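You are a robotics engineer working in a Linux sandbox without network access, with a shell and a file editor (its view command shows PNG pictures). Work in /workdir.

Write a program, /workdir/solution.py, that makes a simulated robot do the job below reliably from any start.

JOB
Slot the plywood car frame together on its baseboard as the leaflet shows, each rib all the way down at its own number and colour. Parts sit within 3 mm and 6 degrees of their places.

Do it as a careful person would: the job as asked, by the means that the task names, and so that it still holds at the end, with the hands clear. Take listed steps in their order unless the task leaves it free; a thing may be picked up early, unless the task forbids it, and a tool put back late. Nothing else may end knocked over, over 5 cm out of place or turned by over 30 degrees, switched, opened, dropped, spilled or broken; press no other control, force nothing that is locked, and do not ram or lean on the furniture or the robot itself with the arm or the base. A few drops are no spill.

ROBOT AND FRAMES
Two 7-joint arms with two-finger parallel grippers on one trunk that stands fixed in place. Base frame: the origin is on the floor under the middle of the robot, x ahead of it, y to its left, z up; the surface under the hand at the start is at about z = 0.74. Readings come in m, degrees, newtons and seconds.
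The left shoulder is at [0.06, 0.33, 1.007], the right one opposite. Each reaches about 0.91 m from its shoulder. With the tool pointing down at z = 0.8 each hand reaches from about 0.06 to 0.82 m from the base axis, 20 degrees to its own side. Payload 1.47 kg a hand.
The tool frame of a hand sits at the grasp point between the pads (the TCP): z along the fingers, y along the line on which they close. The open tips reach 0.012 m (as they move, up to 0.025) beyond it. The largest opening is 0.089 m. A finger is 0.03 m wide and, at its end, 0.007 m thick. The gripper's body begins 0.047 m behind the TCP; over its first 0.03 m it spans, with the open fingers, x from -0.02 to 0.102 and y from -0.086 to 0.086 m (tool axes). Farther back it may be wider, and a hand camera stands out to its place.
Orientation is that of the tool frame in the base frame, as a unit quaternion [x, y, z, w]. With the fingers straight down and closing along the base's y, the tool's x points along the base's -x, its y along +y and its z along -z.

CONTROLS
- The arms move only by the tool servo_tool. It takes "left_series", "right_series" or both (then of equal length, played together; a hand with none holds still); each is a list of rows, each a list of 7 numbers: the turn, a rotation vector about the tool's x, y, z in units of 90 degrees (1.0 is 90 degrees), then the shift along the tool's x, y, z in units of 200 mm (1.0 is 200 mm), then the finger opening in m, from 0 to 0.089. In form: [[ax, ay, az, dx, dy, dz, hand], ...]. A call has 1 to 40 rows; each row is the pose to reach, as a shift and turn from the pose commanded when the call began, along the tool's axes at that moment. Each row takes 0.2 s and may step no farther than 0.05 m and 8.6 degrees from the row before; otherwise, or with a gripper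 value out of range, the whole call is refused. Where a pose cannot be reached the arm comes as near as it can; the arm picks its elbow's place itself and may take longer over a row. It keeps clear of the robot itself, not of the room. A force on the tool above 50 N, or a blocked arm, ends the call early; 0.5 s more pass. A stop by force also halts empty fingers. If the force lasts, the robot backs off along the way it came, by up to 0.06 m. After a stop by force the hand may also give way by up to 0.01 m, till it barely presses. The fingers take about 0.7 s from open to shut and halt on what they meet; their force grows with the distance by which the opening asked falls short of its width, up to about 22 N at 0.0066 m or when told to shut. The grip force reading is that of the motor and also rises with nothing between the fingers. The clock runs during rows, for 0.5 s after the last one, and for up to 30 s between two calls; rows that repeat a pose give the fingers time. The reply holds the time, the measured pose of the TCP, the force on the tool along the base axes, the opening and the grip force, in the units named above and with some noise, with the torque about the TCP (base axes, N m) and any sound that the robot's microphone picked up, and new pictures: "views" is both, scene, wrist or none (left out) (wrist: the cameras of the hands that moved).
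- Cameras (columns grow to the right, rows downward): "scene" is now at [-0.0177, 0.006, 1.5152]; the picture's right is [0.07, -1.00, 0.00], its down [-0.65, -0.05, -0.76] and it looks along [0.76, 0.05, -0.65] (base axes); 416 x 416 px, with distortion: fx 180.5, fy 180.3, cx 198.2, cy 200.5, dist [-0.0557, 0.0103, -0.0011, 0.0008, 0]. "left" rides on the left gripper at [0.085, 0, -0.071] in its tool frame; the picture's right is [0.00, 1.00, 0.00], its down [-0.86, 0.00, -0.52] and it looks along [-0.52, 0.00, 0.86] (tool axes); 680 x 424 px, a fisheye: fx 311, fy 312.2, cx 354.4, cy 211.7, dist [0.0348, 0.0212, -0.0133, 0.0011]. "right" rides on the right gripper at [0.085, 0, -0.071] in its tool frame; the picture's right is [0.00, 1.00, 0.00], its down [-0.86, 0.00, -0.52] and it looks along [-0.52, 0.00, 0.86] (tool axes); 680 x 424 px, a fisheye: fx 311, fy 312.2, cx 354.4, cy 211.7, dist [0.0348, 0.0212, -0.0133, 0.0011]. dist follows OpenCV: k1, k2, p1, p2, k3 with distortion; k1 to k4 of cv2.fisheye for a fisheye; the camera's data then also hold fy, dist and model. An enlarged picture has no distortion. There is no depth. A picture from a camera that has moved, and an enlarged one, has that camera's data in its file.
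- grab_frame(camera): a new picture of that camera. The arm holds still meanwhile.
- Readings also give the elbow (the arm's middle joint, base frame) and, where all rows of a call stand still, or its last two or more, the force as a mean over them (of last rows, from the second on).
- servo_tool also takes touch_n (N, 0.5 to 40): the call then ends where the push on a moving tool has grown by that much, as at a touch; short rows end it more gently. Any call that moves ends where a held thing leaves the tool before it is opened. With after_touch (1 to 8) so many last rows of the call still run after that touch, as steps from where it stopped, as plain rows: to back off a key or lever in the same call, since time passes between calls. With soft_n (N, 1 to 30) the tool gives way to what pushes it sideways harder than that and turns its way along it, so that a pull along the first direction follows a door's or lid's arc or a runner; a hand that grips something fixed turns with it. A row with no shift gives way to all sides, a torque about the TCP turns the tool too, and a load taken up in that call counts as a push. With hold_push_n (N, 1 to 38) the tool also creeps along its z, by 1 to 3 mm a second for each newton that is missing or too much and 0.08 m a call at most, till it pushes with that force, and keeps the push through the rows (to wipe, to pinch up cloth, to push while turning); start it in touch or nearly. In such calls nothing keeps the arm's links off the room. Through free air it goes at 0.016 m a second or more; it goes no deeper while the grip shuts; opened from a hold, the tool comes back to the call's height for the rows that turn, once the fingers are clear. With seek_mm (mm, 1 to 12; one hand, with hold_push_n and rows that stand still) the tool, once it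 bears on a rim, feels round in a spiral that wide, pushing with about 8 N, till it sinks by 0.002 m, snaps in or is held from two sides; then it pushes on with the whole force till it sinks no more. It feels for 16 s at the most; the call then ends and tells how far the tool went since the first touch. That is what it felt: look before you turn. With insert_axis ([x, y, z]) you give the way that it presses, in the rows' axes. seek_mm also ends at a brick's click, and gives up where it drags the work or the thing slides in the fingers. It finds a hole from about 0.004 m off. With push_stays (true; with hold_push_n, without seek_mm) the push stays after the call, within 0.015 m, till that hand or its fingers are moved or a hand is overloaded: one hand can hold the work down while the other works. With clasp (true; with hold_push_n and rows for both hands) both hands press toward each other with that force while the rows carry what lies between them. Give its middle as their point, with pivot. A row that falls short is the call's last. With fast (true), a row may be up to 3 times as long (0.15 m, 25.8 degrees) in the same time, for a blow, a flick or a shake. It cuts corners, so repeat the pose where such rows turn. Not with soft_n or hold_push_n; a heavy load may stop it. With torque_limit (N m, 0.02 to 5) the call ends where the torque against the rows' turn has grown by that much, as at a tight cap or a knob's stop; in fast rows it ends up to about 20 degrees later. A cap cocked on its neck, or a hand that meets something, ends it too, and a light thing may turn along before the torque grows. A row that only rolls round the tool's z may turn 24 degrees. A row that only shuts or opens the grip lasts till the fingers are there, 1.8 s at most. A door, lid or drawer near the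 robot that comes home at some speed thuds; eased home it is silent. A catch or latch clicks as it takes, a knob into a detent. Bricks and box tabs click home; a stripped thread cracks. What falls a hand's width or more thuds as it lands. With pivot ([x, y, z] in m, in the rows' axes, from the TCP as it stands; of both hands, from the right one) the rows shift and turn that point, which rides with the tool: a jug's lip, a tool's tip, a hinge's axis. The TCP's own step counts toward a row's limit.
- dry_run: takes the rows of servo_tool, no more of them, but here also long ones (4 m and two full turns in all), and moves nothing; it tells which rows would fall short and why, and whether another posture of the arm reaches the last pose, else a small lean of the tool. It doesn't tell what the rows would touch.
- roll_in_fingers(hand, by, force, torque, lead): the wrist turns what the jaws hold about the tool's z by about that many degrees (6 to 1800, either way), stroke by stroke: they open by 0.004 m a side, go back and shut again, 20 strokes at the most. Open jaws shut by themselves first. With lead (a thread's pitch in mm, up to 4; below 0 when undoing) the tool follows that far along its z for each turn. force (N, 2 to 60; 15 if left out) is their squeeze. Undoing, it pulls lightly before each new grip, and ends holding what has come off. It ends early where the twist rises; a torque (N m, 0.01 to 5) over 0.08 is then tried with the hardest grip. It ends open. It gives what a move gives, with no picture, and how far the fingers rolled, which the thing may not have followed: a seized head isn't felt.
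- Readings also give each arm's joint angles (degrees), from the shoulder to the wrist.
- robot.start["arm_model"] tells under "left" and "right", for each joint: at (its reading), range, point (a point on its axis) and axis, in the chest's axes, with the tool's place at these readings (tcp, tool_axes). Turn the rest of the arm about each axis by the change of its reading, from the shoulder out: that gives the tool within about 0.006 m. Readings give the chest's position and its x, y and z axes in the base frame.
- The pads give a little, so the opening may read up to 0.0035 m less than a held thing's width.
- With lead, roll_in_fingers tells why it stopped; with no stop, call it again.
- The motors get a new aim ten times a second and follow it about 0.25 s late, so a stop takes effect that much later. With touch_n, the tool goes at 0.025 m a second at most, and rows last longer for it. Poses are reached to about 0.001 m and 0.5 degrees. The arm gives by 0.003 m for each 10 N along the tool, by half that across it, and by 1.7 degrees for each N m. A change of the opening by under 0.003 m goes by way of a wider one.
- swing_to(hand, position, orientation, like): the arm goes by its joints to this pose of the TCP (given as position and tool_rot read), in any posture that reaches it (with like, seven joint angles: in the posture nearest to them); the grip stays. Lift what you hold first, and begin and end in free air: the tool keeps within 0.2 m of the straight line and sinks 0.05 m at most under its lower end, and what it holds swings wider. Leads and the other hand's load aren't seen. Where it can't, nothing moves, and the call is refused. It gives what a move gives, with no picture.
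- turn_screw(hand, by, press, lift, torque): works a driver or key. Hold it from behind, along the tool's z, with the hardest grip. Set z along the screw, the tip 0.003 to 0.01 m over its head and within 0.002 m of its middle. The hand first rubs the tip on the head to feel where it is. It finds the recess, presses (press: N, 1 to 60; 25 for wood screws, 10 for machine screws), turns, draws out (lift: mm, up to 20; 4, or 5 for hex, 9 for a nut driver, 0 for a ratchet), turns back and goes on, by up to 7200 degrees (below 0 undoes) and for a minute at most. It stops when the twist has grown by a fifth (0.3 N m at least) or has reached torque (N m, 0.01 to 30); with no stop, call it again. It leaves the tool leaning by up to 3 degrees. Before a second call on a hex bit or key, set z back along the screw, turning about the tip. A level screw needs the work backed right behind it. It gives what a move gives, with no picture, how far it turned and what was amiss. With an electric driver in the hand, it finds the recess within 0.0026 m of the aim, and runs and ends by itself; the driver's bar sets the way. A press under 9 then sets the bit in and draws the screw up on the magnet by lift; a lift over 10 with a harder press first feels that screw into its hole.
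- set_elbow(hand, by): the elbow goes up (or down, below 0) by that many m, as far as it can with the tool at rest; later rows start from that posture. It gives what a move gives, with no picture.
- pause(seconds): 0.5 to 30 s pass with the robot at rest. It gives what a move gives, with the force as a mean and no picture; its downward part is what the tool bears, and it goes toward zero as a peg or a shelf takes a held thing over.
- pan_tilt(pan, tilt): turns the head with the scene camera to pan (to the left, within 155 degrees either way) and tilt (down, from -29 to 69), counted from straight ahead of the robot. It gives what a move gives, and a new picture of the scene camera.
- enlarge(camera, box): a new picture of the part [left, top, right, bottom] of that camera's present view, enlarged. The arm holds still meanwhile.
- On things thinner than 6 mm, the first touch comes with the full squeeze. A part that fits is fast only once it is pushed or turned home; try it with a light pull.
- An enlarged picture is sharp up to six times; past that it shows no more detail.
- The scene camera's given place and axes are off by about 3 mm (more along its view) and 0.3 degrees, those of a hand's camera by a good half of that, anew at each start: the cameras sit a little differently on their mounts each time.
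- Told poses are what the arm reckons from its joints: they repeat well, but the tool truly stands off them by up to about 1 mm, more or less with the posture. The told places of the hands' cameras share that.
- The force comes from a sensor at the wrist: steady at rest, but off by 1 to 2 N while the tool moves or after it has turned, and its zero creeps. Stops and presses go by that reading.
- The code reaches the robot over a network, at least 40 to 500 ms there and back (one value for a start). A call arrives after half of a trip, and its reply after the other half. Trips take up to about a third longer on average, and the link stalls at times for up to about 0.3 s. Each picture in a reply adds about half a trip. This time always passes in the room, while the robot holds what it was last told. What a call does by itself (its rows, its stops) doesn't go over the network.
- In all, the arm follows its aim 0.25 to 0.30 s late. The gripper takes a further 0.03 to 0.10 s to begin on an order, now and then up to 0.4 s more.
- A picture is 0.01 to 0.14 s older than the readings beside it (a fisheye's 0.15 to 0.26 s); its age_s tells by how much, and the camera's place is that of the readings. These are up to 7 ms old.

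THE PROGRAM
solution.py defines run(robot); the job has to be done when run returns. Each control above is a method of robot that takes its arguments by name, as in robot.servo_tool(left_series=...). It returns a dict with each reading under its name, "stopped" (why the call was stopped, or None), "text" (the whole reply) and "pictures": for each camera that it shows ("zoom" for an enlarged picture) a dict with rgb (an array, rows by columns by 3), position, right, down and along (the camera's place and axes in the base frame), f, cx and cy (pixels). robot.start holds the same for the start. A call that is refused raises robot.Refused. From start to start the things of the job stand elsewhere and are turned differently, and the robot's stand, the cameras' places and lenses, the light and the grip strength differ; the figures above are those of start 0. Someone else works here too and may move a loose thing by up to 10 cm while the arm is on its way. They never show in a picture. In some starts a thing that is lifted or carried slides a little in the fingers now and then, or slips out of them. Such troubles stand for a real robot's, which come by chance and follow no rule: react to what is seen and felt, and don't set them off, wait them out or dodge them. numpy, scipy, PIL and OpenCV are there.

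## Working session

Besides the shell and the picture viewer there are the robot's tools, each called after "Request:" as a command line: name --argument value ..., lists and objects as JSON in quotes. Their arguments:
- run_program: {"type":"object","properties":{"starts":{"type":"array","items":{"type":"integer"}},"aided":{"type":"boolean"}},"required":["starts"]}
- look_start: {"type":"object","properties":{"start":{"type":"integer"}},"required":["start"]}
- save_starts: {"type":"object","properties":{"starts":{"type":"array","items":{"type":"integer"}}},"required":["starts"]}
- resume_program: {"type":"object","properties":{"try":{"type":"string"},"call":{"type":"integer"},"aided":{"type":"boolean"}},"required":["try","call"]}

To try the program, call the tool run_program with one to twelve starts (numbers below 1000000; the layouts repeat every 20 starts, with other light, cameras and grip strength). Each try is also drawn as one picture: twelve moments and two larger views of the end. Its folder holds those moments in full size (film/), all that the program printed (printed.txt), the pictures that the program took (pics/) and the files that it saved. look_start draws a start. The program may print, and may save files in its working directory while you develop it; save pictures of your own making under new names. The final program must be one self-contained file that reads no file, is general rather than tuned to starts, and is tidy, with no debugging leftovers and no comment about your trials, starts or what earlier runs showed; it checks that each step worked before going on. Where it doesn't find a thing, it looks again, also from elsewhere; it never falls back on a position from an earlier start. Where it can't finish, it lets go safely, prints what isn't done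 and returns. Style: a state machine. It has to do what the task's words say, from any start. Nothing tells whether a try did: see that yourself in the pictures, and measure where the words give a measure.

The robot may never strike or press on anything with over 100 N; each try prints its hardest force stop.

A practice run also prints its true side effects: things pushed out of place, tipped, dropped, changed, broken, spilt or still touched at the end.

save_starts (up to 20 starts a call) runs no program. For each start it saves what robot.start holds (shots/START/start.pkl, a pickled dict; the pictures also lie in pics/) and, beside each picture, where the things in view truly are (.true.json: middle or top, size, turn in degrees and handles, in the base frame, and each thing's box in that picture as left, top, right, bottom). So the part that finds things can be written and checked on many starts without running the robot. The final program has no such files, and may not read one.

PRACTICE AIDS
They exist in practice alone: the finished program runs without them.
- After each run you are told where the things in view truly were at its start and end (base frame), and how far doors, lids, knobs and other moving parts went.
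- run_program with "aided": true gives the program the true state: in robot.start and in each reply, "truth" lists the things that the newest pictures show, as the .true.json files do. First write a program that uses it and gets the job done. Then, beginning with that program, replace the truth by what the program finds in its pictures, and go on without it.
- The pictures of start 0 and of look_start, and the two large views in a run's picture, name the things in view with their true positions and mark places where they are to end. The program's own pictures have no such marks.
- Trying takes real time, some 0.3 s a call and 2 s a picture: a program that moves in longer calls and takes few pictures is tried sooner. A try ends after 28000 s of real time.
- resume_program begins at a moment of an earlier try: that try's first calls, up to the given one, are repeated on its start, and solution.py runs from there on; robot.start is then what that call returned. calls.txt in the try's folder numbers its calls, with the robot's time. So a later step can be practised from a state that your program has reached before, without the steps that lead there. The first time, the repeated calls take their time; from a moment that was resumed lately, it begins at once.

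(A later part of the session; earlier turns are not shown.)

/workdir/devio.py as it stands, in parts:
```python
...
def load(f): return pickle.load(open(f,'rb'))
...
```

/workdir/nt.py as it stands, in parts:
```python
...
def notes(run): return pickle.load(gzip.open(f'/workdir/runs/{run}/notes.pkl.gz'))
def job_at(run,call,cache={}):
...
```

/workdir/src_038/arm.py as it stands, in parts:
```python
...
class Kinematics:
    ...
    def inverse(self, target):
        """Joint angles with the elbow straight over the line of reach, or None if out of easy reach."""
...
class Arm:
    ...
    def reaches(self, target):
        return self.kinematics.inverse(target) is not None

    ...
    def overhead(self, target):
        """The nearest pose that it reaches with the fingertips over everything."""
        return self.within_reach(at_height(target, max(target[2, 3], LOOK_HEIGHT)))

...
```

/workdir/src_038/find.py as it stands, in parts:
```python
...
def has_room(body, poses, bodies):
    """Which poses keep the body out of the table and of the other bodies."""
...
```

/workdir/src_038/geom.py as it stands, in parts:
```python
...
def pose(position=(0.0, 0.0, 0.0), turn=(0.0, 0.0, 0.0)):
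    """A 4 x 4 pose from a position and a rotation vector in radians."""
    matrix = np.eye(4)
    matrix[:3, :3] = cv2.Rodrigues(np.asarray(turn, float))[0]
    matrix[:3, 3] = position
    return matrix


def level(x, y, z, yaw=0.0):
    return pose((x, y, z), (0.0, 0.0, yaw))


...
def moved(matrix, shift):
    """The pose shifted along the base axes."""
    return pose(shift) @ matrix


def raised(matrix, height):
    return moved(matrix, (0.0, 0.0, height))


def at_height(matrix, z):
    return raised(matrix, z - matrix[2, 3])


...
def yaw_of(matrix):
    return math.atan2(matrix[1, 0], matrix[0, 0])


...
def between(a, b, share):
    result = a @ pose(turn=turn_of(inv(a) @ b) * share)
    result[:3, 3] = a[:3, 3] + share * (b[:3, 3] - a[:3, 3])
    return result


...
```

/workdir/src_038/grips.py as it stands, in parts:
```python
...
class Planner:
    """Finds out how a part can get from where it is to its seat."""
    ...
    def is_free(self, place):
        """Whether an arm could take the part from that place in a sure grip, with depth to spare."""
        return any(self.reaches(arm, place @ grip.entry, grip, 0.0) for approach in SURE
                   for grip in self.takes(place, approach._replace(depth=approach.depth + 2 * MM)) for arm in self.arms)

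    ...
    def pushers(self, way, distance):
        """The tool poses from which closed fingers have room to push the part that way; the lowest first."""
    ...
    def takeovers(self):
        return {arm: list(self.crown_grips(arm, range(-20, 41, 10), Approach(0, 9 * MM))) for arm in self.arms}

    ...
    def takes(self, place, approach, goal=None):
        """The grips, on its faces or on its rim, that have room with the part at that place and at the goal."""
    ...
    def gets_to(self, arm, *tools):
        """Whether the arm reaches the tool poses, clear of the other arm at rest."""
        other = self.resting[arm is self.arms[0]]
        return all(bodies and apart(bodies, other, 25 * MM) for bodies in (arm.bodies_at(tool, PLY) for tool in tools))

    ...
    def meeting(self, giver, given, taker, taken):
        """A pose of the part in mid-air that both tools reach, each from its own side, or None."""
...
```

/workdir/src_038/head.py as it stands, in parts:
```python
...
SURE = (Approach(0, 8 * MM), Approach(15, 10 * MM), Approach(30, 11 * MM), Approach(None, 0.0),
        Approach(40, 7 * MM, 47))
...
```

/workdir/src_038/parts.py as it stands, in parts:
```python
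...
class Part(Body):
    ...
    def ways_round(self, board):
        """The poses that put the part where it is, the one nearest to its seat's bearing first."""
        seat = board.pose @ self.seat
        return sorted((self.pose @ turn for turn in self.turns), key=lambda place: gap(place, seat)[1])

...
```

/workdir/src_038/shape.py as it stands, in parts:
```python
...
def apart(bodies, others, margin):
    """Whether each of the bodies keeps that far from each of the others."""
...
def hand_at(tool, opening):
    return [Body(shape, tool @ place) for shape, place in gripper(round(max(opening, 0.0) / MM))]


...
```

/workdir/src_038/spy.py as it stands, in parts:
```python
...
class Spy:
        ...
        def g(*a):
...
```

Request:
run_program --starts '[124,141,144,147,150,153]'

```text
start 124: the program ran to its end; ended at 1454 s after 656 calls; force stops 0; side effects: none; picture: runs/038_start124/film.png
truly, at the start (base frame, m): side profile middle [0.753, 0.345, 0.803], turned -90.0 degrees; side profile middle [0.753, -0.035, 0.803], turned -90.0 degrees; red taped rib middle [0.635, 0.445, 0.775], turned 0.0 degrees; orange taped rib middle [0.635, -0.18, 0.78], turned 0.0 degrees; yellow taped rib middle [0.635, -0.09, 0.784], turned 0.0 degrees; green taped rib middle [0.635, 0.535, 0.796], turned 0.0 degrees; teal taped rib middle [0.635, -0.135, 0.8], turned 0.0 degrees; blue taped rib middle [0.635, 0.4, 0.797], turned 0.0 degrees; purple taped rib middle [0.635, -0.225, 0.789], turned 0.0 degrees; black taped rib middle [0.635, 0.49, 0.784], turned 0.0 degrees; grooved baseboard middle [0.6, 0.155, 0.762], turned -90.0 degrees
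truly, at the end (base frame, m): side profile middle [0.566, 0.155, 0.815], turned -90.0 degrees; side profile middle [0.634, 0.155, 0.815], turned -90.0 degrees; red taped rib middle [0.599, 0.015, 0.795], turned 0.0 degrees; orange taped rib middle [0.599, 0.056, 0.8], turned 0.0 degrees; yellow taped rib middle [0.599, 0.096, 0.804], turned 0.0 degrees; green taped rib middle [0.599, 0.136, 0.816], turned 0.0 degrees; teal taped rib middle [0.599, 0.175, 0.82], turned 0.0 degrees; blue taped rib middle [0.599, 0.215, 0.817], turned 0.0 degrees; purple taped rib middle [0.599, 0.256, 0.809], turned 0.0 degrees; black taped rib middle [0.599, 0.295, 0.804], turned 0.0 degrees; grooved baseboard middle [0.6, 0.155, 0.762], turned -90.0 degrees; frame board middle [0.635, 0.155, 0.752], turned -90.0 degrees
The frame is complete.
RESULT sec red ora yel gre tea blu pur bla

start 141: the program ran to its end; ended at 1281 s after 655 calls; force stops 0; side effects: none; picture: runs/038_start141/film.png
truly, at the start (base frame, m): side profile middle [0.603, 0.345, 0.803], turned -90.0 degrees; side profile middle [0.603, -0.035, 0.803], turned -90.0 degrees; red taped rib middle [0.485, 0.445, 0.775], turned 0.0 degrees; orange taped rib middle [0.485, -0.18, 0.78], turned 0.0 degrees; yellow taped rib middle [0.485, -0.09, 0.784], turned 0.0 degrees; green taped rib middle [0.485, 0.535, 0.796], turned 0.0 degrees; teal taped rib middle [0.485, -0.135, 0.8], turned 0.0 degrees; blue taped rib middle [0.485, 0.4, 0.797], turned 0.0 degrees; purple taped rib middle [0.485, -0.225, 0.789], turned 0.0 degrees; black taped rib middle [0.485, 0.49, 0.784], turned 0.0 degrees; grooved baseboard middle [0.45, 0.155, 0.762], turned -90.0 degrees; frame board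 middle [0.485, 0.155, 0.752], turned -90.0 degrees; frame leaflet middle [0.774, 0.248, 0.873], turned -91.0 degrees
truly, at the end (base frame, m): side profile middle [0.416, 0.155, 0.815], turned -90.0 degrees; side profile middle [0.484, 0.155, 0.815], turned -90.0 degrees; red taped rib middle [0.498, 0.459, 0.767], turned -9.0 degrees; orange taped rib middle [0.45, 0.055, 0.8], turned 0.0 degrees; yellow taped rib middle [0.45, 0.095, 0.804], turned 0.0 degrees; green taped rib middle [0.45, 0.135, 0.816], turned 0.0 degrees; teal taped rib middle [0.451, 0.175, 0.82], turned 0.0 degrees; blue taped rib middle [0.45, 0.215, 0.817], turned 0.0 degrees; purple taped rib middle [0.45, 0.255, 0.809], turned 0.0 degrees; black taped rib middle [0.416, 0.361, 0.768], turned 0.0 degrees; frame leaflet middle [0.774, 0.248, 0.873], turned -91.0 degrees; grooved baseboard middle [0.45, 0.155, 0.762], turned -90.0 degrees; frame board middle [0.485, 0.155, 0.752], turned -90.0 degrees
The frame is complete.
RESULT fir sec red Xred:can get a ora yel gre tea blu pur bla Xbla:n get at

start 144: the program ran to its end; ended at 1473 s after 731 calls; force stops 0; side effects: none; picture: runs/038_start144/film.png
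truly, at the start (base frame, m): side profile middle [0.753, 0.345, 0.803], turned -90.0 degrees; side profile middle [0.753, -0.035, 0.803], turned -90.0 degrees; red taped rib middle [0.635, 0.445, 0.775], turned 0.0 degrees; orange taped rib middle [0.635, -0.18, 0.78], turned 0.0 degrees; yellow taped rib middle [0.635, -0.09, 0.784], turned 0.0 degrees; green taped rib middle [0.635, 0.535, 0.796], turned 0.0 degrees; teal taped rib middle [0.635, -0.135, 0.8], turned 0.0 degrees; blue taped rib middle [0.635, 0.4, 0.797], turned 0.0 degrees; purple taped rib middle [0.635, -0.225, 0.789], turned 0.0 degrees; black taped rib middle [0.635, 0.49, 0.784], turned 0.0 degrees; grooved baseboard middle [0.6, 0.155, 0.762], turned -90.0 degrees; frame board middle [0.635, 0.155, 0.752], turned -90.0 degrees
truly, at the end (base frame, m): side profile middle [0.566, 0.155, 0.815], turned -90.0 degrees; side profile middle [0.633, 0.155, 0.815], turned -90.0 degrees; red taped rib middle [0.6, 0.015, 0.795], turned 0.0 degrees; orange taped rib middle [0.6, 0.055, 0.8], turned 0.0 degrees; yellow taped rib middle [0.6, 0.095, 0.804], turned 0.0 degrees; green taped rib middle [0.6, 0.135, 0.816], turned 0.0 degrees; teal taped rib middle [0.6, 0.175, 0.82], turned 0.0 degrees; blue taped rib middle [0.599, 0.215, 0.817], turned 0.0 degrees; purple taped rib middle [0.599, 0.255, 0.809], turned 0.0 degrees; black taped rib middle [0.599, 0.294, 0.804], turned 0.0 degrees; grooved baseboard middle [0.6, 0.155, 0.762], turned -90.0 degrees; frame board middle [0.635, 0.155, 0.752], turned -90.0 degrees
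The frame is complete.
RESULT sec red ora yel gre tea blu pur bla

start 147: the program ran to its end; ended at 946 s after 555 calls; force stops 0; side effects: none; picture: runs/038_start147/film.png
truly, at the start (base frame, m): side profile middle [0.753, 0.295, 0.803], turned -90.0 degrees; side profile middle [0.753, -0.085, 0.803], turned -90.0 degrees; red taped rib middle [0.635, 0.395, 0.775], turned 0.0 degrees; orange taped rib middle [0.635, -0.23, 0.78], turned 0.0 degrees; yellow taped rib middle [0.635, -0.14, 0.784], turned 0.0 degrees; green taped rib middle [0.635, 0.485, 0.796], turned 0.0 degrees; teal taped rib middle [0.635, -0.185, 0.8], turned 0.0 degrees; blue taped rib middle [0.635, 0.35, 0.797], turned 0.0 degrees; purple taped rib middle [0.635, -0.275, 0.789], turned 0.0 degrees; black taped rib middle [0.635, 0.44, 0.784], turned 0.0 degrees; grooved baseboard middle [0.6, 0.105, 0.762], turned -90.0 degrees; frame board middle [0.635, 0.105, 0.752], turned -90.0 degrees
truly, at the end (base frame, m): side profile middle [0.566, 0.105, 0.815], turned -90.0 degrees; side profile middle [0.634, 0.105, 0.815], turned -90.0 degrees; red taped rib middle [0.6, -0.035, 0.795], turned 0.0 degrees; orange taped rib middle [0.6, 0.005, 0.8], turned 0.0 degrees; yellow taped rib middle [0.601, 0.045, 0.804], turned 0.0 degrees; green taped rib middle [0.601, 0.085, 0.816], turned 0.0 degrees; teal taped rib middle [0.6, 0.125, 0.82], turned 0.0 degrees; blue taped rib middle [0.6, 0.165, 0.817], turned 0.0 degrees; purple taped rib middle [0.6, 0.205, 0.809], turned 0.0 degrees; black taped rib middle [0.601, 0.245, 0.804], turned 0.0 degrees; grooved baseboard middle [0.6, 0.105, 0.762], turned -90.0 degrees; frame board middle [0.635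, 0.105, 0.752], turned -90.0 degrees
The frame is complete.
RESULT red yel gre tea blu bla

start 150: the program ran to its end; ended at 1299 s after 646 calls; force stops 0; side effects: none; picture: runs/038_start150/film.png
truly, at the start (base frame, m): side profile middle [0.703, 0.145, 0.803], turned -90.0 degrees; side profile middle [0.703, -0.235, 0.803], turned -90.0 degrees; red taped rib middle [0.585, 0.245, 0.775], turned 0.0 degrees; orange taped rib middle [0.585, -0.38, 0.78], turned 0.0 degrees; yellow taped rib middle [0.585, -0.29, 0.784], turned 0.0 degrees; green taped rib middle [0.585, 0.335, 0.796], turned 0.0 degrees; teal taped rib middle [0.585, -0.335, 0.8], turned 0.0 degrees; blue taped rib middle [0.585, 0.2, 0.797], turned 0.0 degrees; purple taped rib middle [0.585, -0.425, 0.789], turned 0.0 degrees; black taped rib middle [0.585, 0.29, 0.784], turned 0.0 degrees; grooved baseboard middle [0.55, -0.045, 0.762], turned -90.0 degrees; frame board middle [0.585, -0.045, 0.752], turned -90.0 degrees
truly, at the end (base frame, m): side profile middle [0.516, -0.045, 0.815], turned -90.0 degrees; side profile middle [0.584, -0.045, 0.815], turned -90.0 degrees; red taped rib middle [0.55, -0.185, 0.795], turned 0.0 degrees; orange taped rib middle [0.551, -0.145, 0.8], turned 0.0 degrees; yellow taped rib middle [0.551, -0.105, 0.804], turned 0.0 degrees; green taped rib middle [0.55, -0.065, 0.816], turned 0.0 degrees; teal taped rib middle [0.551, -0.025, 0.82], turned 0.0 degrees; blue taped rib middle [0.551, 0.015, 0.817], turned 0.0 degrees; purple taped rib middle [0.551, 0.055, 0.809], turned 0.0 degrees; black taped rib middle [0.551, 0.095, 0.804], turned 0.0 degrees; grooved baseboard middle [0.55, -0.045, 0.762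], turned -90.0 degrees; frame board middle [0.585, -0.045, 0.752], turned -90.0 degrees
The frame is complete.
RESULT fir sec red ora yel gre tea blu pur bla

start 153: the program ran to its end; ended at 1466 s after 727 calls; force stops 0; side effects: none; picture: runs/038_start153/film.png
truly, at the start (base frame, m): side profile middle [0.703, 0.345, 0.803], turned -90.0 degrees; side profile middle [0.703, -0.035, 0.803], turned -90.0 degrees; red taped rib middle [0.585, 0.445, 0.775], turned 0.0 degrees; orange taped rib middle [0.585, -0.18, 0.78], turned 0.0 degrees; yellow taped rib middle [0.585, -0.09, 0.784], turned 0.0 degrees; green taped rib middle [0.585, 0.535, 0.796], turned 0.0 degrees; teal taped rib middle [0.585, -0.135, 0.8], turned 0.0 degrees; blue taped rib middle [0.585, 0.4, 0.797], turned 0.0 degrees; purple taped rib middle [0.585, -0.225, 0.789], turned 0.0 degrees; black taped rib middle [0.585, 0.49, 0.784], turned 0.0 degrees; grooved baseboard middle [0.55, 0.155, 0.762], turned -90.0 degrees; frame board middle [0.585, 0.155, 0.752], turned -90.0 degrees
truly, at the end (base frame, m): side profile middle [0.516, 0.155, 0.815], turned -90.0 degrees; side profile middle [0.584, 0.155, 0.815], turned -90.0 degrees; red taped rib middle [0.55, 0.015, 0.795], turned 0.0 degrees; orange taped rib middle [0.55, 0.055, 0.8], turned 0.0 degrees; yellow taped rib middle [0.55, 0.095, 0.804], turned 0.0 degrees; green taped rib middle [0.55, 0.135, 0.816], turned 0.0 degrees; teal taped rib middle [0.55, 0.175, 0.82], turned 0.0 degrees; blue taped rib middle [0.55, 0.215, 0.817], turned 0.0 degrees; purple taped rib middle [0.55, 0.255, 0.809], turned 0.0 degrees; black taped rib middle [0.551, 0.295, 0.804], turned 0.0 degrees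; grooved baseboard middle [0.55, 0.155, 0.762], turned -90.0 degrees; frame board middle [0.585, 0.155, 0.752], turned -90.0 degrees
The frame is complete.
RESULT fir sec red ora yel gre tea blu pur bla
```

```bash
cd /workdir && N=22 python sm.py 038 141; N=12 python sm.py 038 124
```

```text
===== 141
106 search>locate second r part[540.2 61.4 774.0]
129 grasp>lift second l w=80.0/80 at=-111,39 d=12 sc=0 lean=90 z=[-0.3 -0.0 -1.0] RELAY
132 carry>hand_over second l w=80.0
135 hand_over>carry second r part[395.8 121.5 988.4] w=5.9
151 align>insert second r part[483.5 153.4 835.6]
162 verify>locate second r part[484.0 154.6 813.9]
-
183 search>locate red l part[482.9 464.2 767.0]
   STOP 206 390.2 row 1 (left hand): the held thing left the tool; the comman
203 grasp>EXC red l w=0.0/6 at=-73,33 d=10 sc=40 lean=45 z=[0.5 -0.5 -0.6]
! fingers did not close on the red rib.
209 search>locate red l part[496.3 459.1 767.4]
224 locate>shove red l part[496.3 459.1 767.4]
224 shove>locate red l
224 locate>shove red l part[496.3 459.1 767.4]
SKIP red rib: no hand can get at the red rib
-
240 search>locate orange r part[471.2 -49.1 767.4]
253 locate>shove orange r part[471.2 -49.1 767.4]
253 shove>search orange r
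259 search>locate orange r part[521.3 -53.1 766.4]
283 grasp>lift orange l w=6.5/6 at=56,62 d=16 sc=15 lean=0 z=[0.0 -0.8 -0.6]
286 lift>inspect orange l w=5.9
287 inspect>carry orange l part[467.8 205.6 1024.1]
296 align>insert orange l part[448.4 55.7 871.3]
307 verify>locate orange l part[449.4 55.6 800.2]
-
326 search>locate yellow r part[476.7 -46.2 769.1]
339 locate>shove yellow r part[476.7 -46.2 769.1]
339 shove>search yellow r
345 search>locate yellow r part[526.4 -49.4 768.5]
366 grasp>lift yellow l w=6.8/6 at=56,69 d=16 sc=15 lean=0 z=[0.0 -0.8 -0.6]
369 lift>inspect yellow l w=5.9
370 inspect>carry yellow l part[464.5 207.3 1020.5]
379 align>insert yellow l part[448.6 95.7 884.3]
390 verify>locate yellow l part[448.7 95.2 804.1]
-
621 search>locate black l part[465.3 360.2 768.4]
634 locate>shove black l part[465.3 360.2 768.4]
634 shove>search black l
640 search>locate black l part[414.9 361.6 767.8]
653 locate>shove black l part[414.9 361.6 767.8]
653 shove>locate black l
653 locate>shove black l part[414.9 361.6 767.8]
SKIP black rib: no hand can get at the black rib
-
653 finish>None  l
RESULT fir sec red Xred:can get a ora yel gre tea blu pur bla Xbla:n get at
-
plain 5
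===== 124
80 search>locate second r part[797.9 -36.9 775.4]
102 grasp>lift second r w=70.0/71 at=74,34 d=14 sc=0 lean=90 z=[0.2 -0.0 -1.0] RELAY
106 carry>hand_over second r w=70.0
109 hand_over>carry second l part[523.4 186.1 1003.4] w=6.1
125 align>insert second l part[634.9 156.0 836.1]
136 verify>locate second l part[634.5 156.3 813.9]
-
155 search>locate red l part[631.7 434.4 767.4]
175 grasp>lift red l w=12.2/6 at=-55,57 d=12 sc=30 lean=60 z=[0.8 -0.1 -0.6] RELAY
179 carry>hand_over red l w=6.1
182 hand_over>carry red r part[660.8 150.2 1012.8] w=6.1
   REFUSED swing_to {'position': [0.57, -0.01, 1.05], 'like': [29.85, 42.41, 0.0, 40.67, 5.19, 105.55, 31
199 align>insert red r part[599.9 15.1 856.3]
210 verify>locate red r part[600.2 15.3 794.8]
-
280 search>locate yellow r part[635.8 -47.2 768.8]
293 locate>shove yellow r part[635.8 -47.2 768.8]
293 shove>search yellow r
299 search>locate yellow r part[686.8 -49.2 768.5]
321 grasp>lift yellow l w=7.1/6 at=55,71 d=16 sc=15 lean=0 z=[-0.0 -0.8 -0.6]
324 lift>inspect yellow l w=6.1
325 inspect>carry yellow l part[616.6 207.6 1016.8]
334 align>insert yellow l part[600.6 96.5 884.7]
345 verify>locate yellow l part[600.9 95.9 803.7]
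-
363 search>locate green l part[624.6 413.9 795.3]
376 locate>shove green l part[624.6 413.9 795.3]
376 shove>search green l
382 search>locate green l part[667.1 416.6 796.3]
404 grasp>lift green l w=6.1/6 at=55,72 d=30 sc=0 lean=0 z=[0.0 -0.0 -1.0]
408 align>insert green l part[601.1 136.4 917.2]
420 verify>locate green l part[601.2 136.3 815.5]
-
654 finish>None  l
RESULT sec red ora yel gre tea blu pur bla
-
plain 5
```

View /workdir/runs/038_start141/film.png

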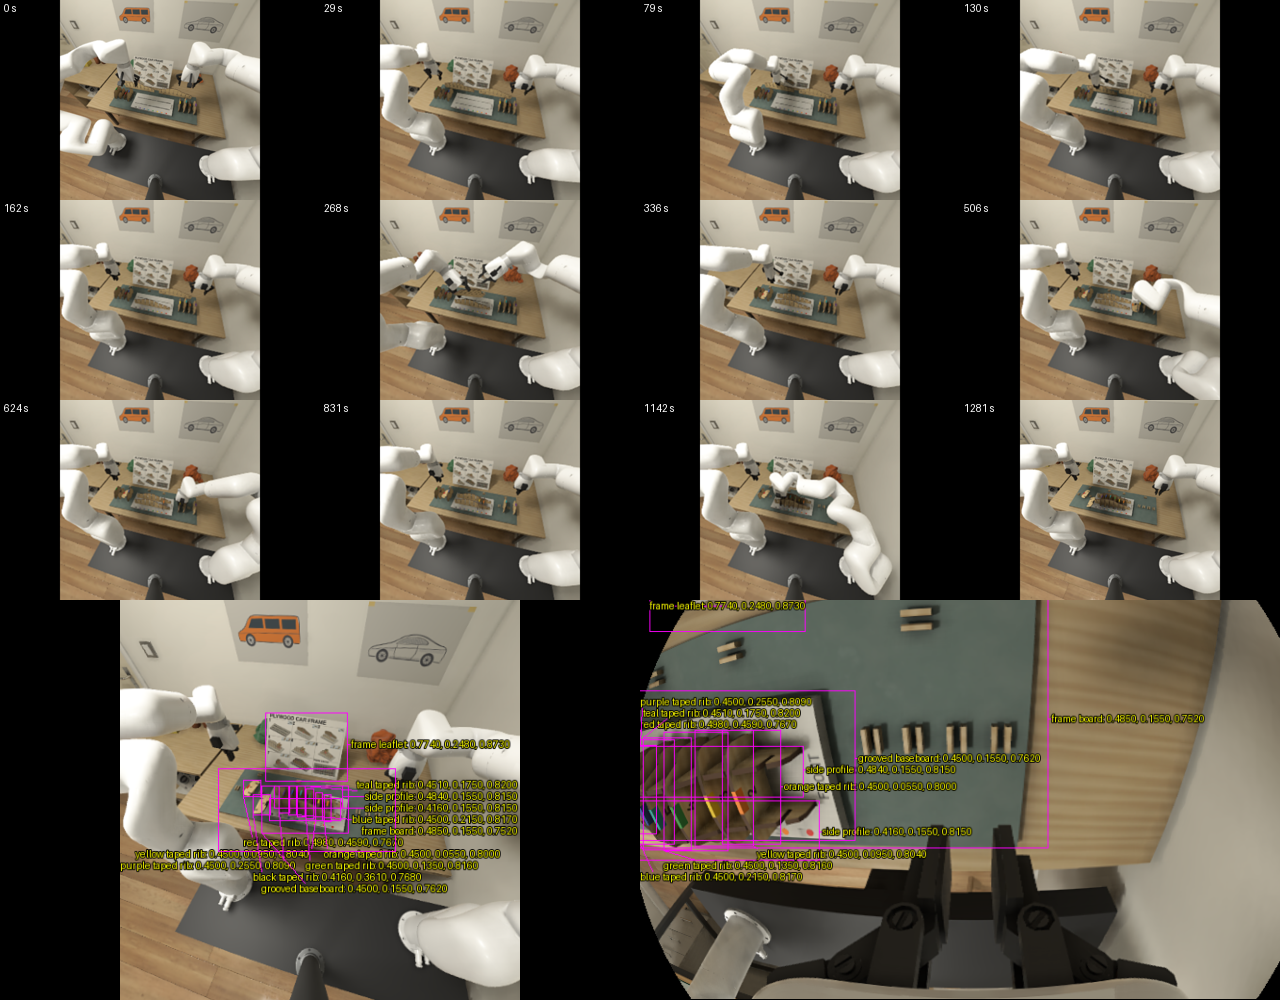

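```bash
cd /workdir && cat nt.py t51.py t54.py; cat sp.py; python sp.py 038_start141:222,651
```

```text
"""scene from a run's notes: job_at(run, index or call)"""
from rp import *
import gzip
def notes(run): return pickle.load(gzip.open(f'/workdir/runs/{run}/notes.pkl.gz'))
def job_at(run,call,cache={}):
    s=[n for n in notes(run) if n['n']<=call][-1];k=int(run.split('start')[1])%20
    if k not in cache: cache[k]=pickle.load(open(f'/workdir/shots/{k}/start.pkl','rb'))
    r=R.__new__(R);r.start=cache[k];j=m.Job(r);P={p.name:p for p in j.todo};j.board.pose=s['board'];j.todo=[]
    for n,q in s['todo'].items(): P[n].pose=q;j.todo.append(P[n])
    for n,q in s['done'].items(): j.done.append(m.Seated(P[n],j.board));j.done[-1].on_board=q
    for a in j.arms: a.kinematics.middle=j.board.pose[1,3]
    N0=notes(run)[0]
    for p in j.todo: p.home=m.moved(N0['todo'][p.name],np.zeros(3)) if N0['todo'].get(p.name) is not None else None
    j.holders=[m.Body(m.block(*m.HOLDER_MM),p) for p in s['holders']];return j
def desc(j,pl):
    if pl is None: return 'NONE'
    g=pl.grip;T=pl.place@g.entry
    s=f"{pl.arm.side[0]} w{g.width*1e3:.0f} d{g.depth*1e3:.0f} sc{m.gap(g.tool,g.entry)[1]:.0f} at{np.round(g.tool[[0,2],3]*1e3).astype(int).tolist()} z{np.round(T[:3,2],1).tolist()}"
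    if pl.relay: r=pl.relay;s+=f" RELAY {np.degrees(np.arccos(g.tool[:3,2]@r.grip.tool[:3,2])):.0f}"
    if pl.via_holder: s+=' HOLDER'
    if m.gap(pl.place,j.part.ways_round(j.board)[0])[1]>1: s+=' FLIP'
    return s
def shove_debug(j):
    import math;MM=.001;P=m.Planner(j);part=j.part
    for q in range(4):
        way=m.level(0,0,0,m.yaw_of(part.pose)+q*math.pi/2)[:3,0]
        pen=[round(1e3*min(min(o.distance(b.skin).min(),b.distance(o.skin).min()) for o in P.obstacles),1) for b in (m.Body(part.shape,m.raised(m.moved(part.pose,way*d*MM),2*MM)) for d in range(0,71,10))]
        print('  ',way,np.array(pen),[sum(1 for _ in P.pushers(way,d)) for d in (.03,.06)])
from nt import *
import time
for a in sys.argv[1:]:
    run,call=a.split(':');N=notes(run);n=[n for n in N if n['n0']>=int(call) and n['state']=='search'][0];j=job_at(run,n['n']);t=time.time();pl=m.Planner(j).plan(False);s=desc(j,pl)
    if pl is None:
        sh=m.Planner(j).shove(np.zeros(3))
        if sh: d=sh[2][:3,3]-sh[1][:3,3];P=m.Planner(j);s=f"shove {sh[0].side[0]} {(d*1e3).round()} z{sh[1][2,3]:.3f} free{[P.is_free(x.place) for x in P.slides(m.unit(d)) if abs(x.distance+.005-np.linalg.norm(d))<1e-4]}"
        else: s='no shove; '+desc(j,m.Planner(j).plan(True))
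    print(a,j.part.name[:6],'t',round(np.degrees(np.arccos(j.part.pose[2,2]))),s,round(time.time()-t),'s',flush=True)
from nt import *
import time,math
for a in sys.argv[1:]:
    run,call=a.split(':');N=notes(run);n=[n for n in N if n['n0']>=int(call) and n['state']=='search'][0];j=job_at(run,n['n']);P=m.Planner(j);p=j.part
    print(a,p.name,'mid',(m.apply(p.pose,p.shape.middle)-j.board.pose[:3,3]).round(3)*1e3,'up',p.pose[:3,2],'along',p.pose[:3,0],'left',[q.name[:3] for q in j.todo])
    for q in range(4):
        way=m.level(0,0,0,m.yaw_of(p.pose)+q*math.pi/2)[:3,0];t=time.time()
        S=list(P.slides(way));print('  ',way,[(round(s.distance*1e3),P.is_free(s.place),next(P.pushers(way,s.distance),None) is not None) for s in S],round(time.time()-t),flush=True)
"""sheet of logged pictures: run:call,call,..."""
from rp import *
ims=[]
for a in sys.argv[1:]:
    run,ks=a.split(':');st,log=loadlog(run)
    for k in map(int,ks.split(',')):
        k=min(i for i in range(k-1,len(log)) if log[i][2].get('pictures'));im=list(log[k][2]['pictures'].values())[0]['rgb'][...,::-1].copy()
        cv2.putText(im,f'{run[-2:]}:{k+1}',(5,20),0,.7,(0,255,255),2);ims.append(im)
sheet(ims,'v/a.png',min(3,len(ims)),620)
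```

View /workdir/v/a.png

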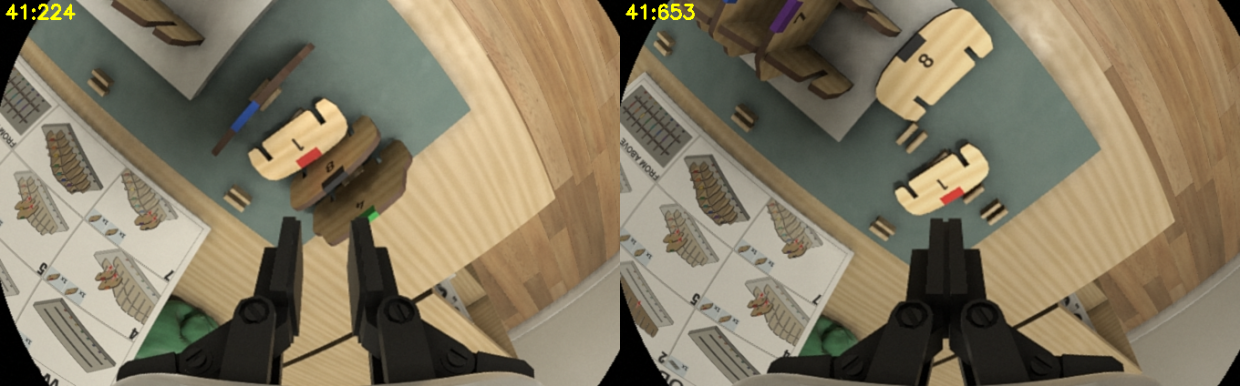

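```bash
cd /workdir && python t54.py 038_start141:205 038_start141:635 038_start141:615; cat src/kit.py | head -53
```

```text
038_start141:205 red rib mid [ 47. 305.  -5.] up [0.17 0.99 0.02] along [ 0.99 -0.17 -0.01] left ['red', 'ora', 'yel', 'gre', 'tea', 'blu', 'pur', 'bla']
   [ 0.99 -0.17  0.  ] [(30, True, True), (40, True, True), (50, True, True), (60, True, True), (70, True, False), (80, True, False)] 6
   [0.17 0.99 0.  ] [] 0
   [-0.99  0.17  0.  ] [] 0
   [-0.17 -0.99  0.  ] [] 0
038_start141:635 black rib mid [-35. 206.  -4.] up [ 0.   -0.91  0.41] along [-1.    0.    0.01] left ['bla', 'red']
   [-1.  0.  0.] [] 0
   [-0. -1.  0.] [] 0
   [ 1. -0.  0.] [] 0
   [0. 1. 0.] [] 0
038_start141:615 black rib mid [ 16. 205.  -3.] up [-0.   -0.91  0.42] along [-1.  0.  0.] left ['bla', 'red']
   [-1.  0.  0.] [(30, True, True), (40, True, True), (50, True, True), (60, True, True)] 4
   [-0. -1.  0.] [] 0
   [ 1. -0.  0.] [(30, True, True), (40, True, True), (50, True, True), (60, True, True), (70, True, True), (80, True, True)] 4
   [0. 1. 0.] [] 0
# ---------------------------------------------------------------- the kit

COLOURS = ("red", "orange", "yellow", "green", "teal", "blue", "purple", "black")
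PLY = 6 * MM
GROOVE_X, GROOVE_DEPTH = 34 * MM, 8 * MM
STATIONS, PITCH = np.arange(-140, 141, 40) * MM, 40 * MM
SLOT_FLOOR, HALF_PROFILE = 28 * MM, 50 * MM  # heights on a side profile
DOT_X, DOT_RADIUS = -78.5 * MM, 5.3 * MM
HOLDER_MM = (28, 20, 0, 12)  # the blocks between which a part stands: length, thickness, foot and top
MAT_MM = (300, 820, -30, -2.7)  # the mat that carries them, less the gap that the hands keep from things
TAPE_HALF, TAPE_DROP = 13.5 * MM, 11 * MM

# The upper half-outline of each rib in mm, from its side to its crown.
RIB_SHOULDERS = {
    "red": [(54, 29), (51, 37), (44, 42.4), (34, 45.3), (17, 47)],
    "orange": [(62, 39), (59, 47), (52, 52.2), (34, 55.3), (17, 57)],
    "yellow": [(65, 44), (62, 52), (55, 57.4), (34, 63.2), (17, 65)],
    "green": [(66, 44), (63, 52), (54, 59.2), (45, 82), (39, 86.5), (17, 89)],
    "teal": [(67, 44), (64, 52), (55, 59.2), (45, 89), (39, 93.5), (17, 96)],
    "blue": [(68, 44), (65, 52), (56, 59.2), (45, 83), (39, 87.5), (17, 90)],
    "purple": [(66, 44), (63, 52), (54, 59.2), (45, 68), (39, 72.7), (17, 75)],
    "black": [(58, 44), (55, 52), (48, 57.4), (34, 62.3), (17, 64)],
}
# The top line of a side profile in mm, from its front to its rear, before the slots are cut.
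PROFILE_TOP = [(165, 34), (159, 44), (145.25, 50.5), (134.75, 54.7), (105.25, 62), (94.75, 65), (65.25, 70.5),
               (54.75, 74.5), (25.25, 91), (14.75, 95.5), (-14.75, 100.5), (-25.25, 101), (-54.75, 97),
               (-65.25, 94), (-94.75, 82.5), (-105.25, 79.5), (-134.75, 71), (-145.25, 68), (-159, 63.3), (-165, 53)]

# How each surface looks beside the white of the baseboard, in natural logarithms: red over green,
# blue over green, and the least and the most brightness.
SURFACES = {
    "red": (0.92, -0.03, -1.4, 0.2), "orange": (0.55, -0.84, -1.1, 0.3), "yellow": (0.13, -1.3, -0.9, 0.4),
    "green": (-0.66, -0.57, -1.5, 0.2), "teal": (-0.98, 0.03, -1.2, 0.2), "blue": (-0.38, 0.63, -1.3, 0.2),
    "purple": (0.5, 0.82, -1.3, 0.2), "black": (0.0, 0.03, -1.2, -0.55), "white": (0.0, 0.0, -0.55, 0.5),
    "rim": (0.19, -0.12, -1.6, -0.45), "wood": (0.15, -0.31, -1.7, 0.1), "lit wood": (0.12, -0.24, 0.1, 0.6),
    "mat": (-0.115, -0.02, -1.6, 0.0),
}
RIM, LIT_WOOD = map(list(SURFACES).index, ("rim", "lit wood"))


def rib_outline(colour):
    shoulder = RIB_SHOULDERS[colour]
    side = shoulder[0][0]
    half = [(28.75, 0), (30.75, 3.5), (30.75, 20), (37.25, 20), (37.25, 3.5), (39.25, 0),
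            (side - 5, 0), (side, 12)] + shoulder
    return np.array(half + [(-x, z) for x, z in reversed(half)]) * MM


def profile_outline():
    points, floor = [(-165, 1.5), (-163.5, 0), (163.5, 0), (165, 1.5)] + PROFILE_TOP[:2], SLOT_FLOOR / MM
    for (x0, z0), (x1, z1) in zip(PROFILE_TOP[2:-2:2], PROFILE_TOP[3:-2:2]):
        points += [(x0, z0), (x0 - 2, z0 - 3), (x0 - 2, floor), (x1 + 2, floor), (x1 + 2, z1 - 3), (x1, z1)]
    return np.array(points + PROFILE_TOP[-2:]) * MM
```

```bash
cd /workdir && cat > t59.py <<'EOF'
from nt import *
import math,itertools
MM=.001
run='038_start141';N=notes(run)
n=[n for n in N if n['n0']>=205 and n['state']=='search'][0];j=job_at(run,n['n']);P=m.Planner(j);p=j.part
way=m.level(0,0,0,m.yaw_of(p.pose))[:3,0]
for k,start in enumerate(itertools.islice(P.pushers(way,.05),40)):
    end=m.moved(start,way*.055);a=j.arms[0]
    def why(t):
        low=m.raised(t,m.SHOVE_DROP)
        try: high=a.overhead(t)
        except m.Trouble: high=None
        return [int(a.reaches(t)),int(a.reaches(low)),int(P.gets_to(a,t,low)),None if high is None else ((high-t)[:3,3]*1e3).round().tolist(),None if high is None else [int(P.has_room(m.between(low,high,s),0,MM)) for s in(.2,.4,.7)]]
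    if k%4==0: print(start[:3,3].round(3),start[:3,2].round(1),start[:3,0].round(1),why(start),why(end))
print(k)
n=[n for n in N if n['n0']>=635 and n['state']=='search'][0]
for call in (n['n'],653):
  j=job_at(run,call);P=m.Planner(j);p=j.part;print(p.pose.round(3),P.is_free(p.pose))
  for ap in m.SURE+m.DOUBTFUL:
    for place in p.ways_round(j.board):
        G=list(P.takes(place,ap));print(ap,len(G),[sum(P.reaches(a,place@g.entry,g,0) for g in G) for a in j.arms])
EOF
time python t59.py
```

```text
[0.42 0.47 0.79] [ 0.5 -0.1 -0.9] [0.2 1.  0. ] [0, 0, 0, [56.0, 22.0, 128.0], [1, 1, 1]] [1, 1, 1, [14.0, 5.0, 128.0], [1, 1, 1]]
[0.41 0.47 0.79] [ 0.5 -0.1 -0.9] [ 0.9 -0.1  0.5] [0, 0, 0, [56.0, 22.0, 124.0], [1, 1, 1]] [1, 0, 0, [14.0, 5.0, 124.0], [1, 1, 1]]
[0.41 0.47 0.79] [ 0.5 -0.1 -0.9] [ 0.9 -0.1  0.5] [0, 0, 0, [56.0, 22.0, 124.0], [1, 1, 1]] [1, 0, 0, [14.0, 5.0, 124.0], [1, 1, 1]]
[0.41 0.47 0.79] [ 0.5 -0.1 -0.9] [ 0.9 -0.1  0.5] [0, 0, 0, [56.0, 22.0, 124.0], [1, 1, 1]] [1, 0, 0, [29.0, 9.0, 124.0], [1, 1, 1]]
[0.41 0.47 0.79] [ 0.5 -0.1 -0.9] [ 0.9 -0.1  0.5] [0, 0, 0, [56.0, 22.0, 124.0], [1, 1, 1]] [1, 0, 0, [29.0, 9.0, 124.0], [1, 1, 1]]
[0.41 0.46 0.79] [ 0.5 -0.1 -0.9] [ 0.9 -0.1  0.5] [0, 0, 0, [56.0, 21.0, 124.0], [1, 1, 1]] [1, 0, 0, [29.0, 9.0, 124.0], [1, 1, 1]]
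[0.41 0.46 0.79] [ 0.5 -0.1 -0.9] [ 0.9 -0.1  0.5] [0, 0, 0, [70.0, 27.0, 124.0], [1, 1, 1]] [1, 0, 0, [29.0, 9.0, 124.0], [1, 1, 1]]
[0.42 0.46 0.79] [ 0.5 -0.1 -0.9] [0.2 1.  0. ] [0, 0, 0, [57.0, 20.0, 128.0], [1, 1, 1]] [1, 0, 0, [14.0, 4.0, 128.0], [1, 1, 1]]
[0.42 0.45 0.79] [ 0.5 -0.1 -0.9] [0.2 1.  0. ] [0, 0, 0, [71.0, 24.0, 128.0], [1, 1, 1]] [1, 0, 0, [29.0, 8.0, 128.0], [1, 1, 1]]
33
[[-1.   -0.01  0.    0.41]
 [ 0.   -0.41 -0.91  0.39]
 [ 0.01 -0.91  0.41  0.76]
 [ 0.    0.    0.    1.  ]] True
Approach(scoop=0, depth=0.008, slope=90) 0 [0, 0]
Approach(scoop=0, depth=0.008, slope=90) 0 [0, 0]
Approach(scoop=15, depth=0.01, slope=90) 0 [0, 0]
Approach(scoop=15, depth=0.01, slope=90) 0 [0, 0]
Approach(scoop=30, depth=0.011, slope=90) 0 [0, 0]
Approach(scoop=30, depth=0.011, slope=90) 0 [0, 0]
Approach(scoop=None, depth=0.0, slope=90) 16 [6, 0]
Approach(scoop=None, depth=0.0, slope=90) 16 [6, 0]
Approach(scoop=40, depth=0.007, slope=47) 0 [0, 0]
Approach(scoop=40, depth=0.007, slope=47) 0 [0, 0]
Approach(scoop=30, depth=0.007, slope=90) 0 [0, 0]
Approach(scoop=30, depth=0.007, slope=90) 0 [0, 0]
Approach(scoop=40, depth=0.007, slope=90) 0 [0, 0]
Approach(scoop=40, depth=0.007, slope=90) 0 [0, 0]
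Approach(scoop=50, depth=0.005, slope=90) 6 [0, 0]
Approach(scoop=50, depth=0.005, slope=90) 6 [0, 0]
[[-1.   -0.01  0.    0.41]
 [ 0.   -0.41 -0.91  0.39]
 [ 0.01 -0.91  0.41  0.76]
 [ 0.    0.    0.    1.  ]] True
Approach(scoop=0, depth=0.008, slope=90) 0 [0, 0]
Approach(scoop=0, depth=0.008, slope=90) 0 [0, 0]
Approach(scoop=15, depth=0.01, slope=90) 0 [0, 0]
Approach(scoop=15, depth=0.01, slope=90) 0 [0, 0]
Approach(scoop=30, depth=0.011, slope=90) 0 [0, 0]
Approach(scoop=30, depth=0.011, slope=90) 0 [0, 0]
Approach(scoop=None, depth=0.0, slope=90) 16 [6, 0]
Approach(scoop=None, depth=0.0, slope=90) 16 [6, 0]
Approach(scoop=40, depth=0.007, slope=47) 0 [0, 0]
Approach(scoop=40, depth=0.007, slope=47) 0 [0, 0]
Approach(scoop=30, depth=0.007, slope=90) 0 [0, 0]
Approach(scoop=30, depth=0.007, slope=90) 0 [0, 0]
Approach(scoop=40, depth=0.007, slope=90) 0 [0, 0]
Approach(scoop=40, depth=0.007, slope=90) 0 [0, 0]
Approach(scoop=50, depth=0.005, slope=90) 6 [0, 0]
Approach(scoop=50, depth=0.005, slope=90) 6 [0, 0]
real	0m23.151s
user	0m23.116s
sys	0m0.056s
```

```bash
cd /workdir && cat > t60.py <<'EOF'
from nt import *
import math,itertools,time
MM=.001
run='038_start141'
j=job_at(run,653);P=m.Planner(j);p=j.part
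print(np.array(pickle.load(open('/workdir/shots/1/start.pkl','rb'))['arm_model']['left']['range']))
print({a.side:len(P.takeovers[a]) for a in j.arms})
for a in j.arms: print(a.side,[(np.round(g.tool[[0,2],3]*1e3).astype(int).tolist(),np.round(g.tool[:3,2],1).tolist()) for g in P.takeovers[a]][:12])
for place in p.ways_round(j.board):
  for g in P.takes(place,m.SURE[3]):
    if P.reaches(j.arms[0],place@g.entry,g,0):
        hand=m.hand_at(g.tool,g.opening)
        ok=[t for t in P.takeovers[j.arms[1]] if m.apart(hand,m.hand_at(t.tool,m.OPEN_TO_TAKE_OVER),6*MM)]
        print(np.round(g.tool[:3,3]*1e3),g.width.round(3),g.depth,g.tool[:3,0].round(1),g.tool[:3,2].round(1),len(ok),sum(P.meeting(j.arms[0],g.tool,j.arms[1],t.tool) is not None for t in ok[:5]))
EOF
time python t60.py
```

```text
[[-175.  175.]
 [-116.  118.]
 [-175.  175.]
 [  -3.  181.]
 [-175.  175.]
 [ -95.  178.]
 [-175.  175.]]
{'left': 7, 'right': 3}
left [([0, 59], [0.0, -0.0, -1.0]), ([0, 59], [-0.2, -0.0, -1.0]), ([0, 59], [-0.3, -0.0, -0.9]), ([12, 59], [0.0, -0.0, -1.0]), ([-12, 59], [0.0, -0.0, -1.0]), ([12, 60], [-0.2, -0.0, -1.0]), ([12, 67], [-0.3, -0.0, -0.9])]
right [([0, 62], [0.6, -0.0, -0.8]), ([0, 59], [0.5, -0.0, -0.9]), ([-12, 71], [0.6, -0.0, -0.8])]
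[-20.  19.  32.] 0.064 0.004 [1. 0. 0.] [ 0. -1.  0.] 0 0
[-20.  19.  32.] 0.064 0.004 [-1.  0.  0.] [ 0. -1.  0.] 0 0
[-24.  19.  32.] 0.064 0.004 [1. 0. 0.] [ 0. -1.  0.] 0 0
[-24.  19.  32.] 0.064 0.004 [-1.  0.  0.] [ 0. -1.  0.] 0 0
[-28.  19.  32.] 0.064 0.004 [1. 0. 0.] [ 0. -1.  0.] 0 0
[-28.  19.  32.] 0.064 0.004 [-1.  0.  0.] [ 0. -1.  0.] 0 0
[ 20. -19.  32.] 0.064 0.004 [-1.  0.  0.] [0. 1. 0.] 0 0
[ 20. -19.  32.] 0.064 0.004 [1. 0. 0.] [0. 1. 0.] 0 0
[ 24. -19.  32.] 0.064 0.004 [-1.  0.  0.] [0. 1. 0.] 0 0
[ 24. -19.  32.] 0.064 0.004 [1. 0. 0.] [0. 1. 0.] 0 0
[ 28. -19.  32.] 0.064 0.004 [-1.  0.  0.] [0. 1. 0.] 0 0
[ 28. -19.  32.] 0.064 0.004 [1. 0. 0.] [0. 1. 0.] 0 0
real	0m3.874s
user	0m4.020s
sys	0m0.048s
```

```bash
cd /workdir && cat src/exp.py; cat > t61.py <<'EOF'
from nt import *
import math,itertools
MM=.001
run='038_start141';N=notes(run)
n=[n for n in N if n['n0']>=205 and n['state']=='search'][0];j=job_at(run,n['n']);P=m.Planner(j);p=j.part
way=m.level(0,0,0,m.yaw_of(p.pose))[:3,0]
a=j.arms[0];a.kinematics.limits[3]=.3,3.1
for k,start in enumerate(itertools.islice(P.pushers(way,.05),12)):
    print(start[:3,3].round(3),[None if (q:=a.kinematics.inverse(t)) is None else np.degrees(q).round().tolist() for t in (start,m.raised(start,.05),m.at_height(start,m.LOOK_HEIGHT))])
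EOF
time python t61.py; grep -n "ELBOW_BENDS" -r src_0*/head.py | head
```

```text
VARIANTS='ABCABCABCABC'
def EXPERIMENT(job,spy):
    def go():
        global SURE_TO_DOUBTFUL
        SURE_TO_DOUBTFUL=((30, 9 * MM), (40, 7 * MM))
        part=job.part
        for v in VARIANTS:
            job.failed=[];job.tries=0;job.search();arm=job.plan_grasp()
            if arm is None: print('RESULT no grasp');return
            G=job.grip;P=part.pose;tool=P@G.entry;G0=G.tool.copy();arm.travel(job.over(tool),G.opening)
            t=arm.feel([(backed_off(tool,.04),FEEL_STRIDE),(tool,FEEL_STRIDE)],4);sh=gap(arm.pose,tool)[0];job.look(arm);at=arm.aim
            if v=='C':
                arm.feel([(moved(at,.04*UP+.028*unit(at[:3,2]*(1,1,0))),FEEL_STRIDE)],4);job.look(arm);arm.grip(0);w0=arm.width
            else:
                arm.grip(0 if v=='A' else G.opening-.007);w0=(arm.width,spy.last[arm.side+'_grasp_force']);job.look(arm)
            arm.play(arm.steps([(raised(arm.aim,SCOOP_RISE),FEEL_STRIDE)]),True,touch_n=8);arm.grip(0);job.look(arm);w=arm.width;d=None;n=spy.n
            if w>.003:
                job.holding=True
                try: job.measure_aloft([arm]);d=inv(G0)@G.tool;d=f1(d[:3,3]*1e3)+f1(np.degrees(turn_of(d)))
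                except Trouble as e: d='?'
                arm.feel([(raised(at,.05),FEEL_STRIDE),(raised(at,.004),FEEL_STRIDE)],3)
            job.let_go();part.pose=P
            print('RESULT',v,'sc',round(gap(G0,G.entry)[1]),'d',round(G.depth*1e3),'slope',round(math.degrees(math.acos(abs(at[2,1])))),'at',f1(G0[[0,2],3]*1e3),'tilt',round(math.degrees(math.acos(P[2,2]))),t,round(sh*1e3,1),round(float(G.opening)*1e3-4,1),w0,'w',w,d,'call',n)
    job.survey=go;go.__name__='survey'
def run(robot): _run(Resumed(robot))
[0.42 0.47 0.79] [[-20.0, 1.0, 0.0, 153.0, 95.0, 14.0, -31.0], [-21.0, -10.0, 0.0, 158.0, 69.0, 16.0, -5.0], [-26.0, -26.0, 0.0, 159.0, 39.0, 27.0, 22.0]]
[0.42 0.47 0.79] [None, None, [-26.0, -26.0, 0.0, 159.0, 39.0, 27.0, -158.0]]
[0.42 0.47 0.79] [[-19.0, 1.0, 0.0, 153.0, 95.0, 14.0, -31.0], [-20.0, -11.0, 0.0, 158.0, 69.0, 16.0, -5.0], [-26.0, -26.0, 0.0, 159.0, 39.0, 27.0, 22.0]]
[0.42 0.47 0.79] [None, None, [-26.0, -26.0, 0.0, 159.0, 39.0, 27.0, -158.0]]
[0.41 0.47 0.79] [[-20.0, -1.0, 0.0, 155.0, 93.0, 14.0, -120.0], [-22.0, -13.0, 0.0, 160.0, 67.0, 16.0, -93.0], [-27.0, -27.0, 0.0, 160.0, 39.0, 28.0, -68.0]]
[0.41 0.47 0.79] [[-20.0, -1.0, 0.0, 155.0, 93.0, 14.0, 60.0], [-22.0, -13.0, 0.0, 160.0, 67.0, 16.0, 87.0], [-27.0, -27.0, 0.0, 160.0, 39.0, 28.0, 112.0]]
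[0.42 0.47 0.79] [[-19.0, 1.0, 0.0, 154.0, 96.0, 14.0, -32.0], [-20.0, -11.0, 0.0, 159.0, 69.0, 15.0, -5.0], [-25.0, -26.0, 0.0, 159.0, 39.0, 27.0, 23.0]]
[0.42 0.47 0.79] [None, None, [-25.0, -26.0, 0.0, 159.0, 39.0, 27.0, -157.0]]
[0.41 0.47 0.79] [[-20.0, -1.0, 0.0, 155.0, 94.0, 14.0, -120.0], [-21.0, -13.0, 0.0, 160.0, 67.0, 16.0, -93.0], [-26.0, -28.0, 0.0, 160.0, 39.0, 28.0, -68.0]]
[0.41 0.47 0.79] [[-20.0, -1.0, 0.0, 155.0, 94.0, 14.0, 60.0], [-21.0, -13.0, 0.0, 160.0, 67.0, 16.0, 87.0], [-26.0, -28.0, 0.0, 160.0, 39.0, 28.0, 112.0]]
[0.42 0.47 0.79] [[-19.0, 1.0, 0.0, 154.0, 96.0, 14.0, -32.0], [-20.0, -11.0, 0.0, 159.0, 69.0, 15.0, -5.0], [-25.0, -26.0, 0.0, 159.0, 39.0, 27.0, 23.0]]
[0.42 0.47 0.79] [None, None, [-25.0, -26.0, 0.0, 159.0, 39.0, 27.0, -157.0]]
src_026/head.py:40:ELBOW_BENDS = np.radians([30, 150])
src_029/head.py:41:ELBOW_BENDS = np.radians([30, 150])
src_035/head.py:39:ELBOW_BENDS = np.radians([30, 150])
src_037b/head.py:40:ELBOW_BENDS = np.radians([30, 150])
src_038/head.py:41:ELBOW_BENDS = np.radians([30, 150])
real	0m1.086s
user	0m1.245s
sys	0m0.035s
```

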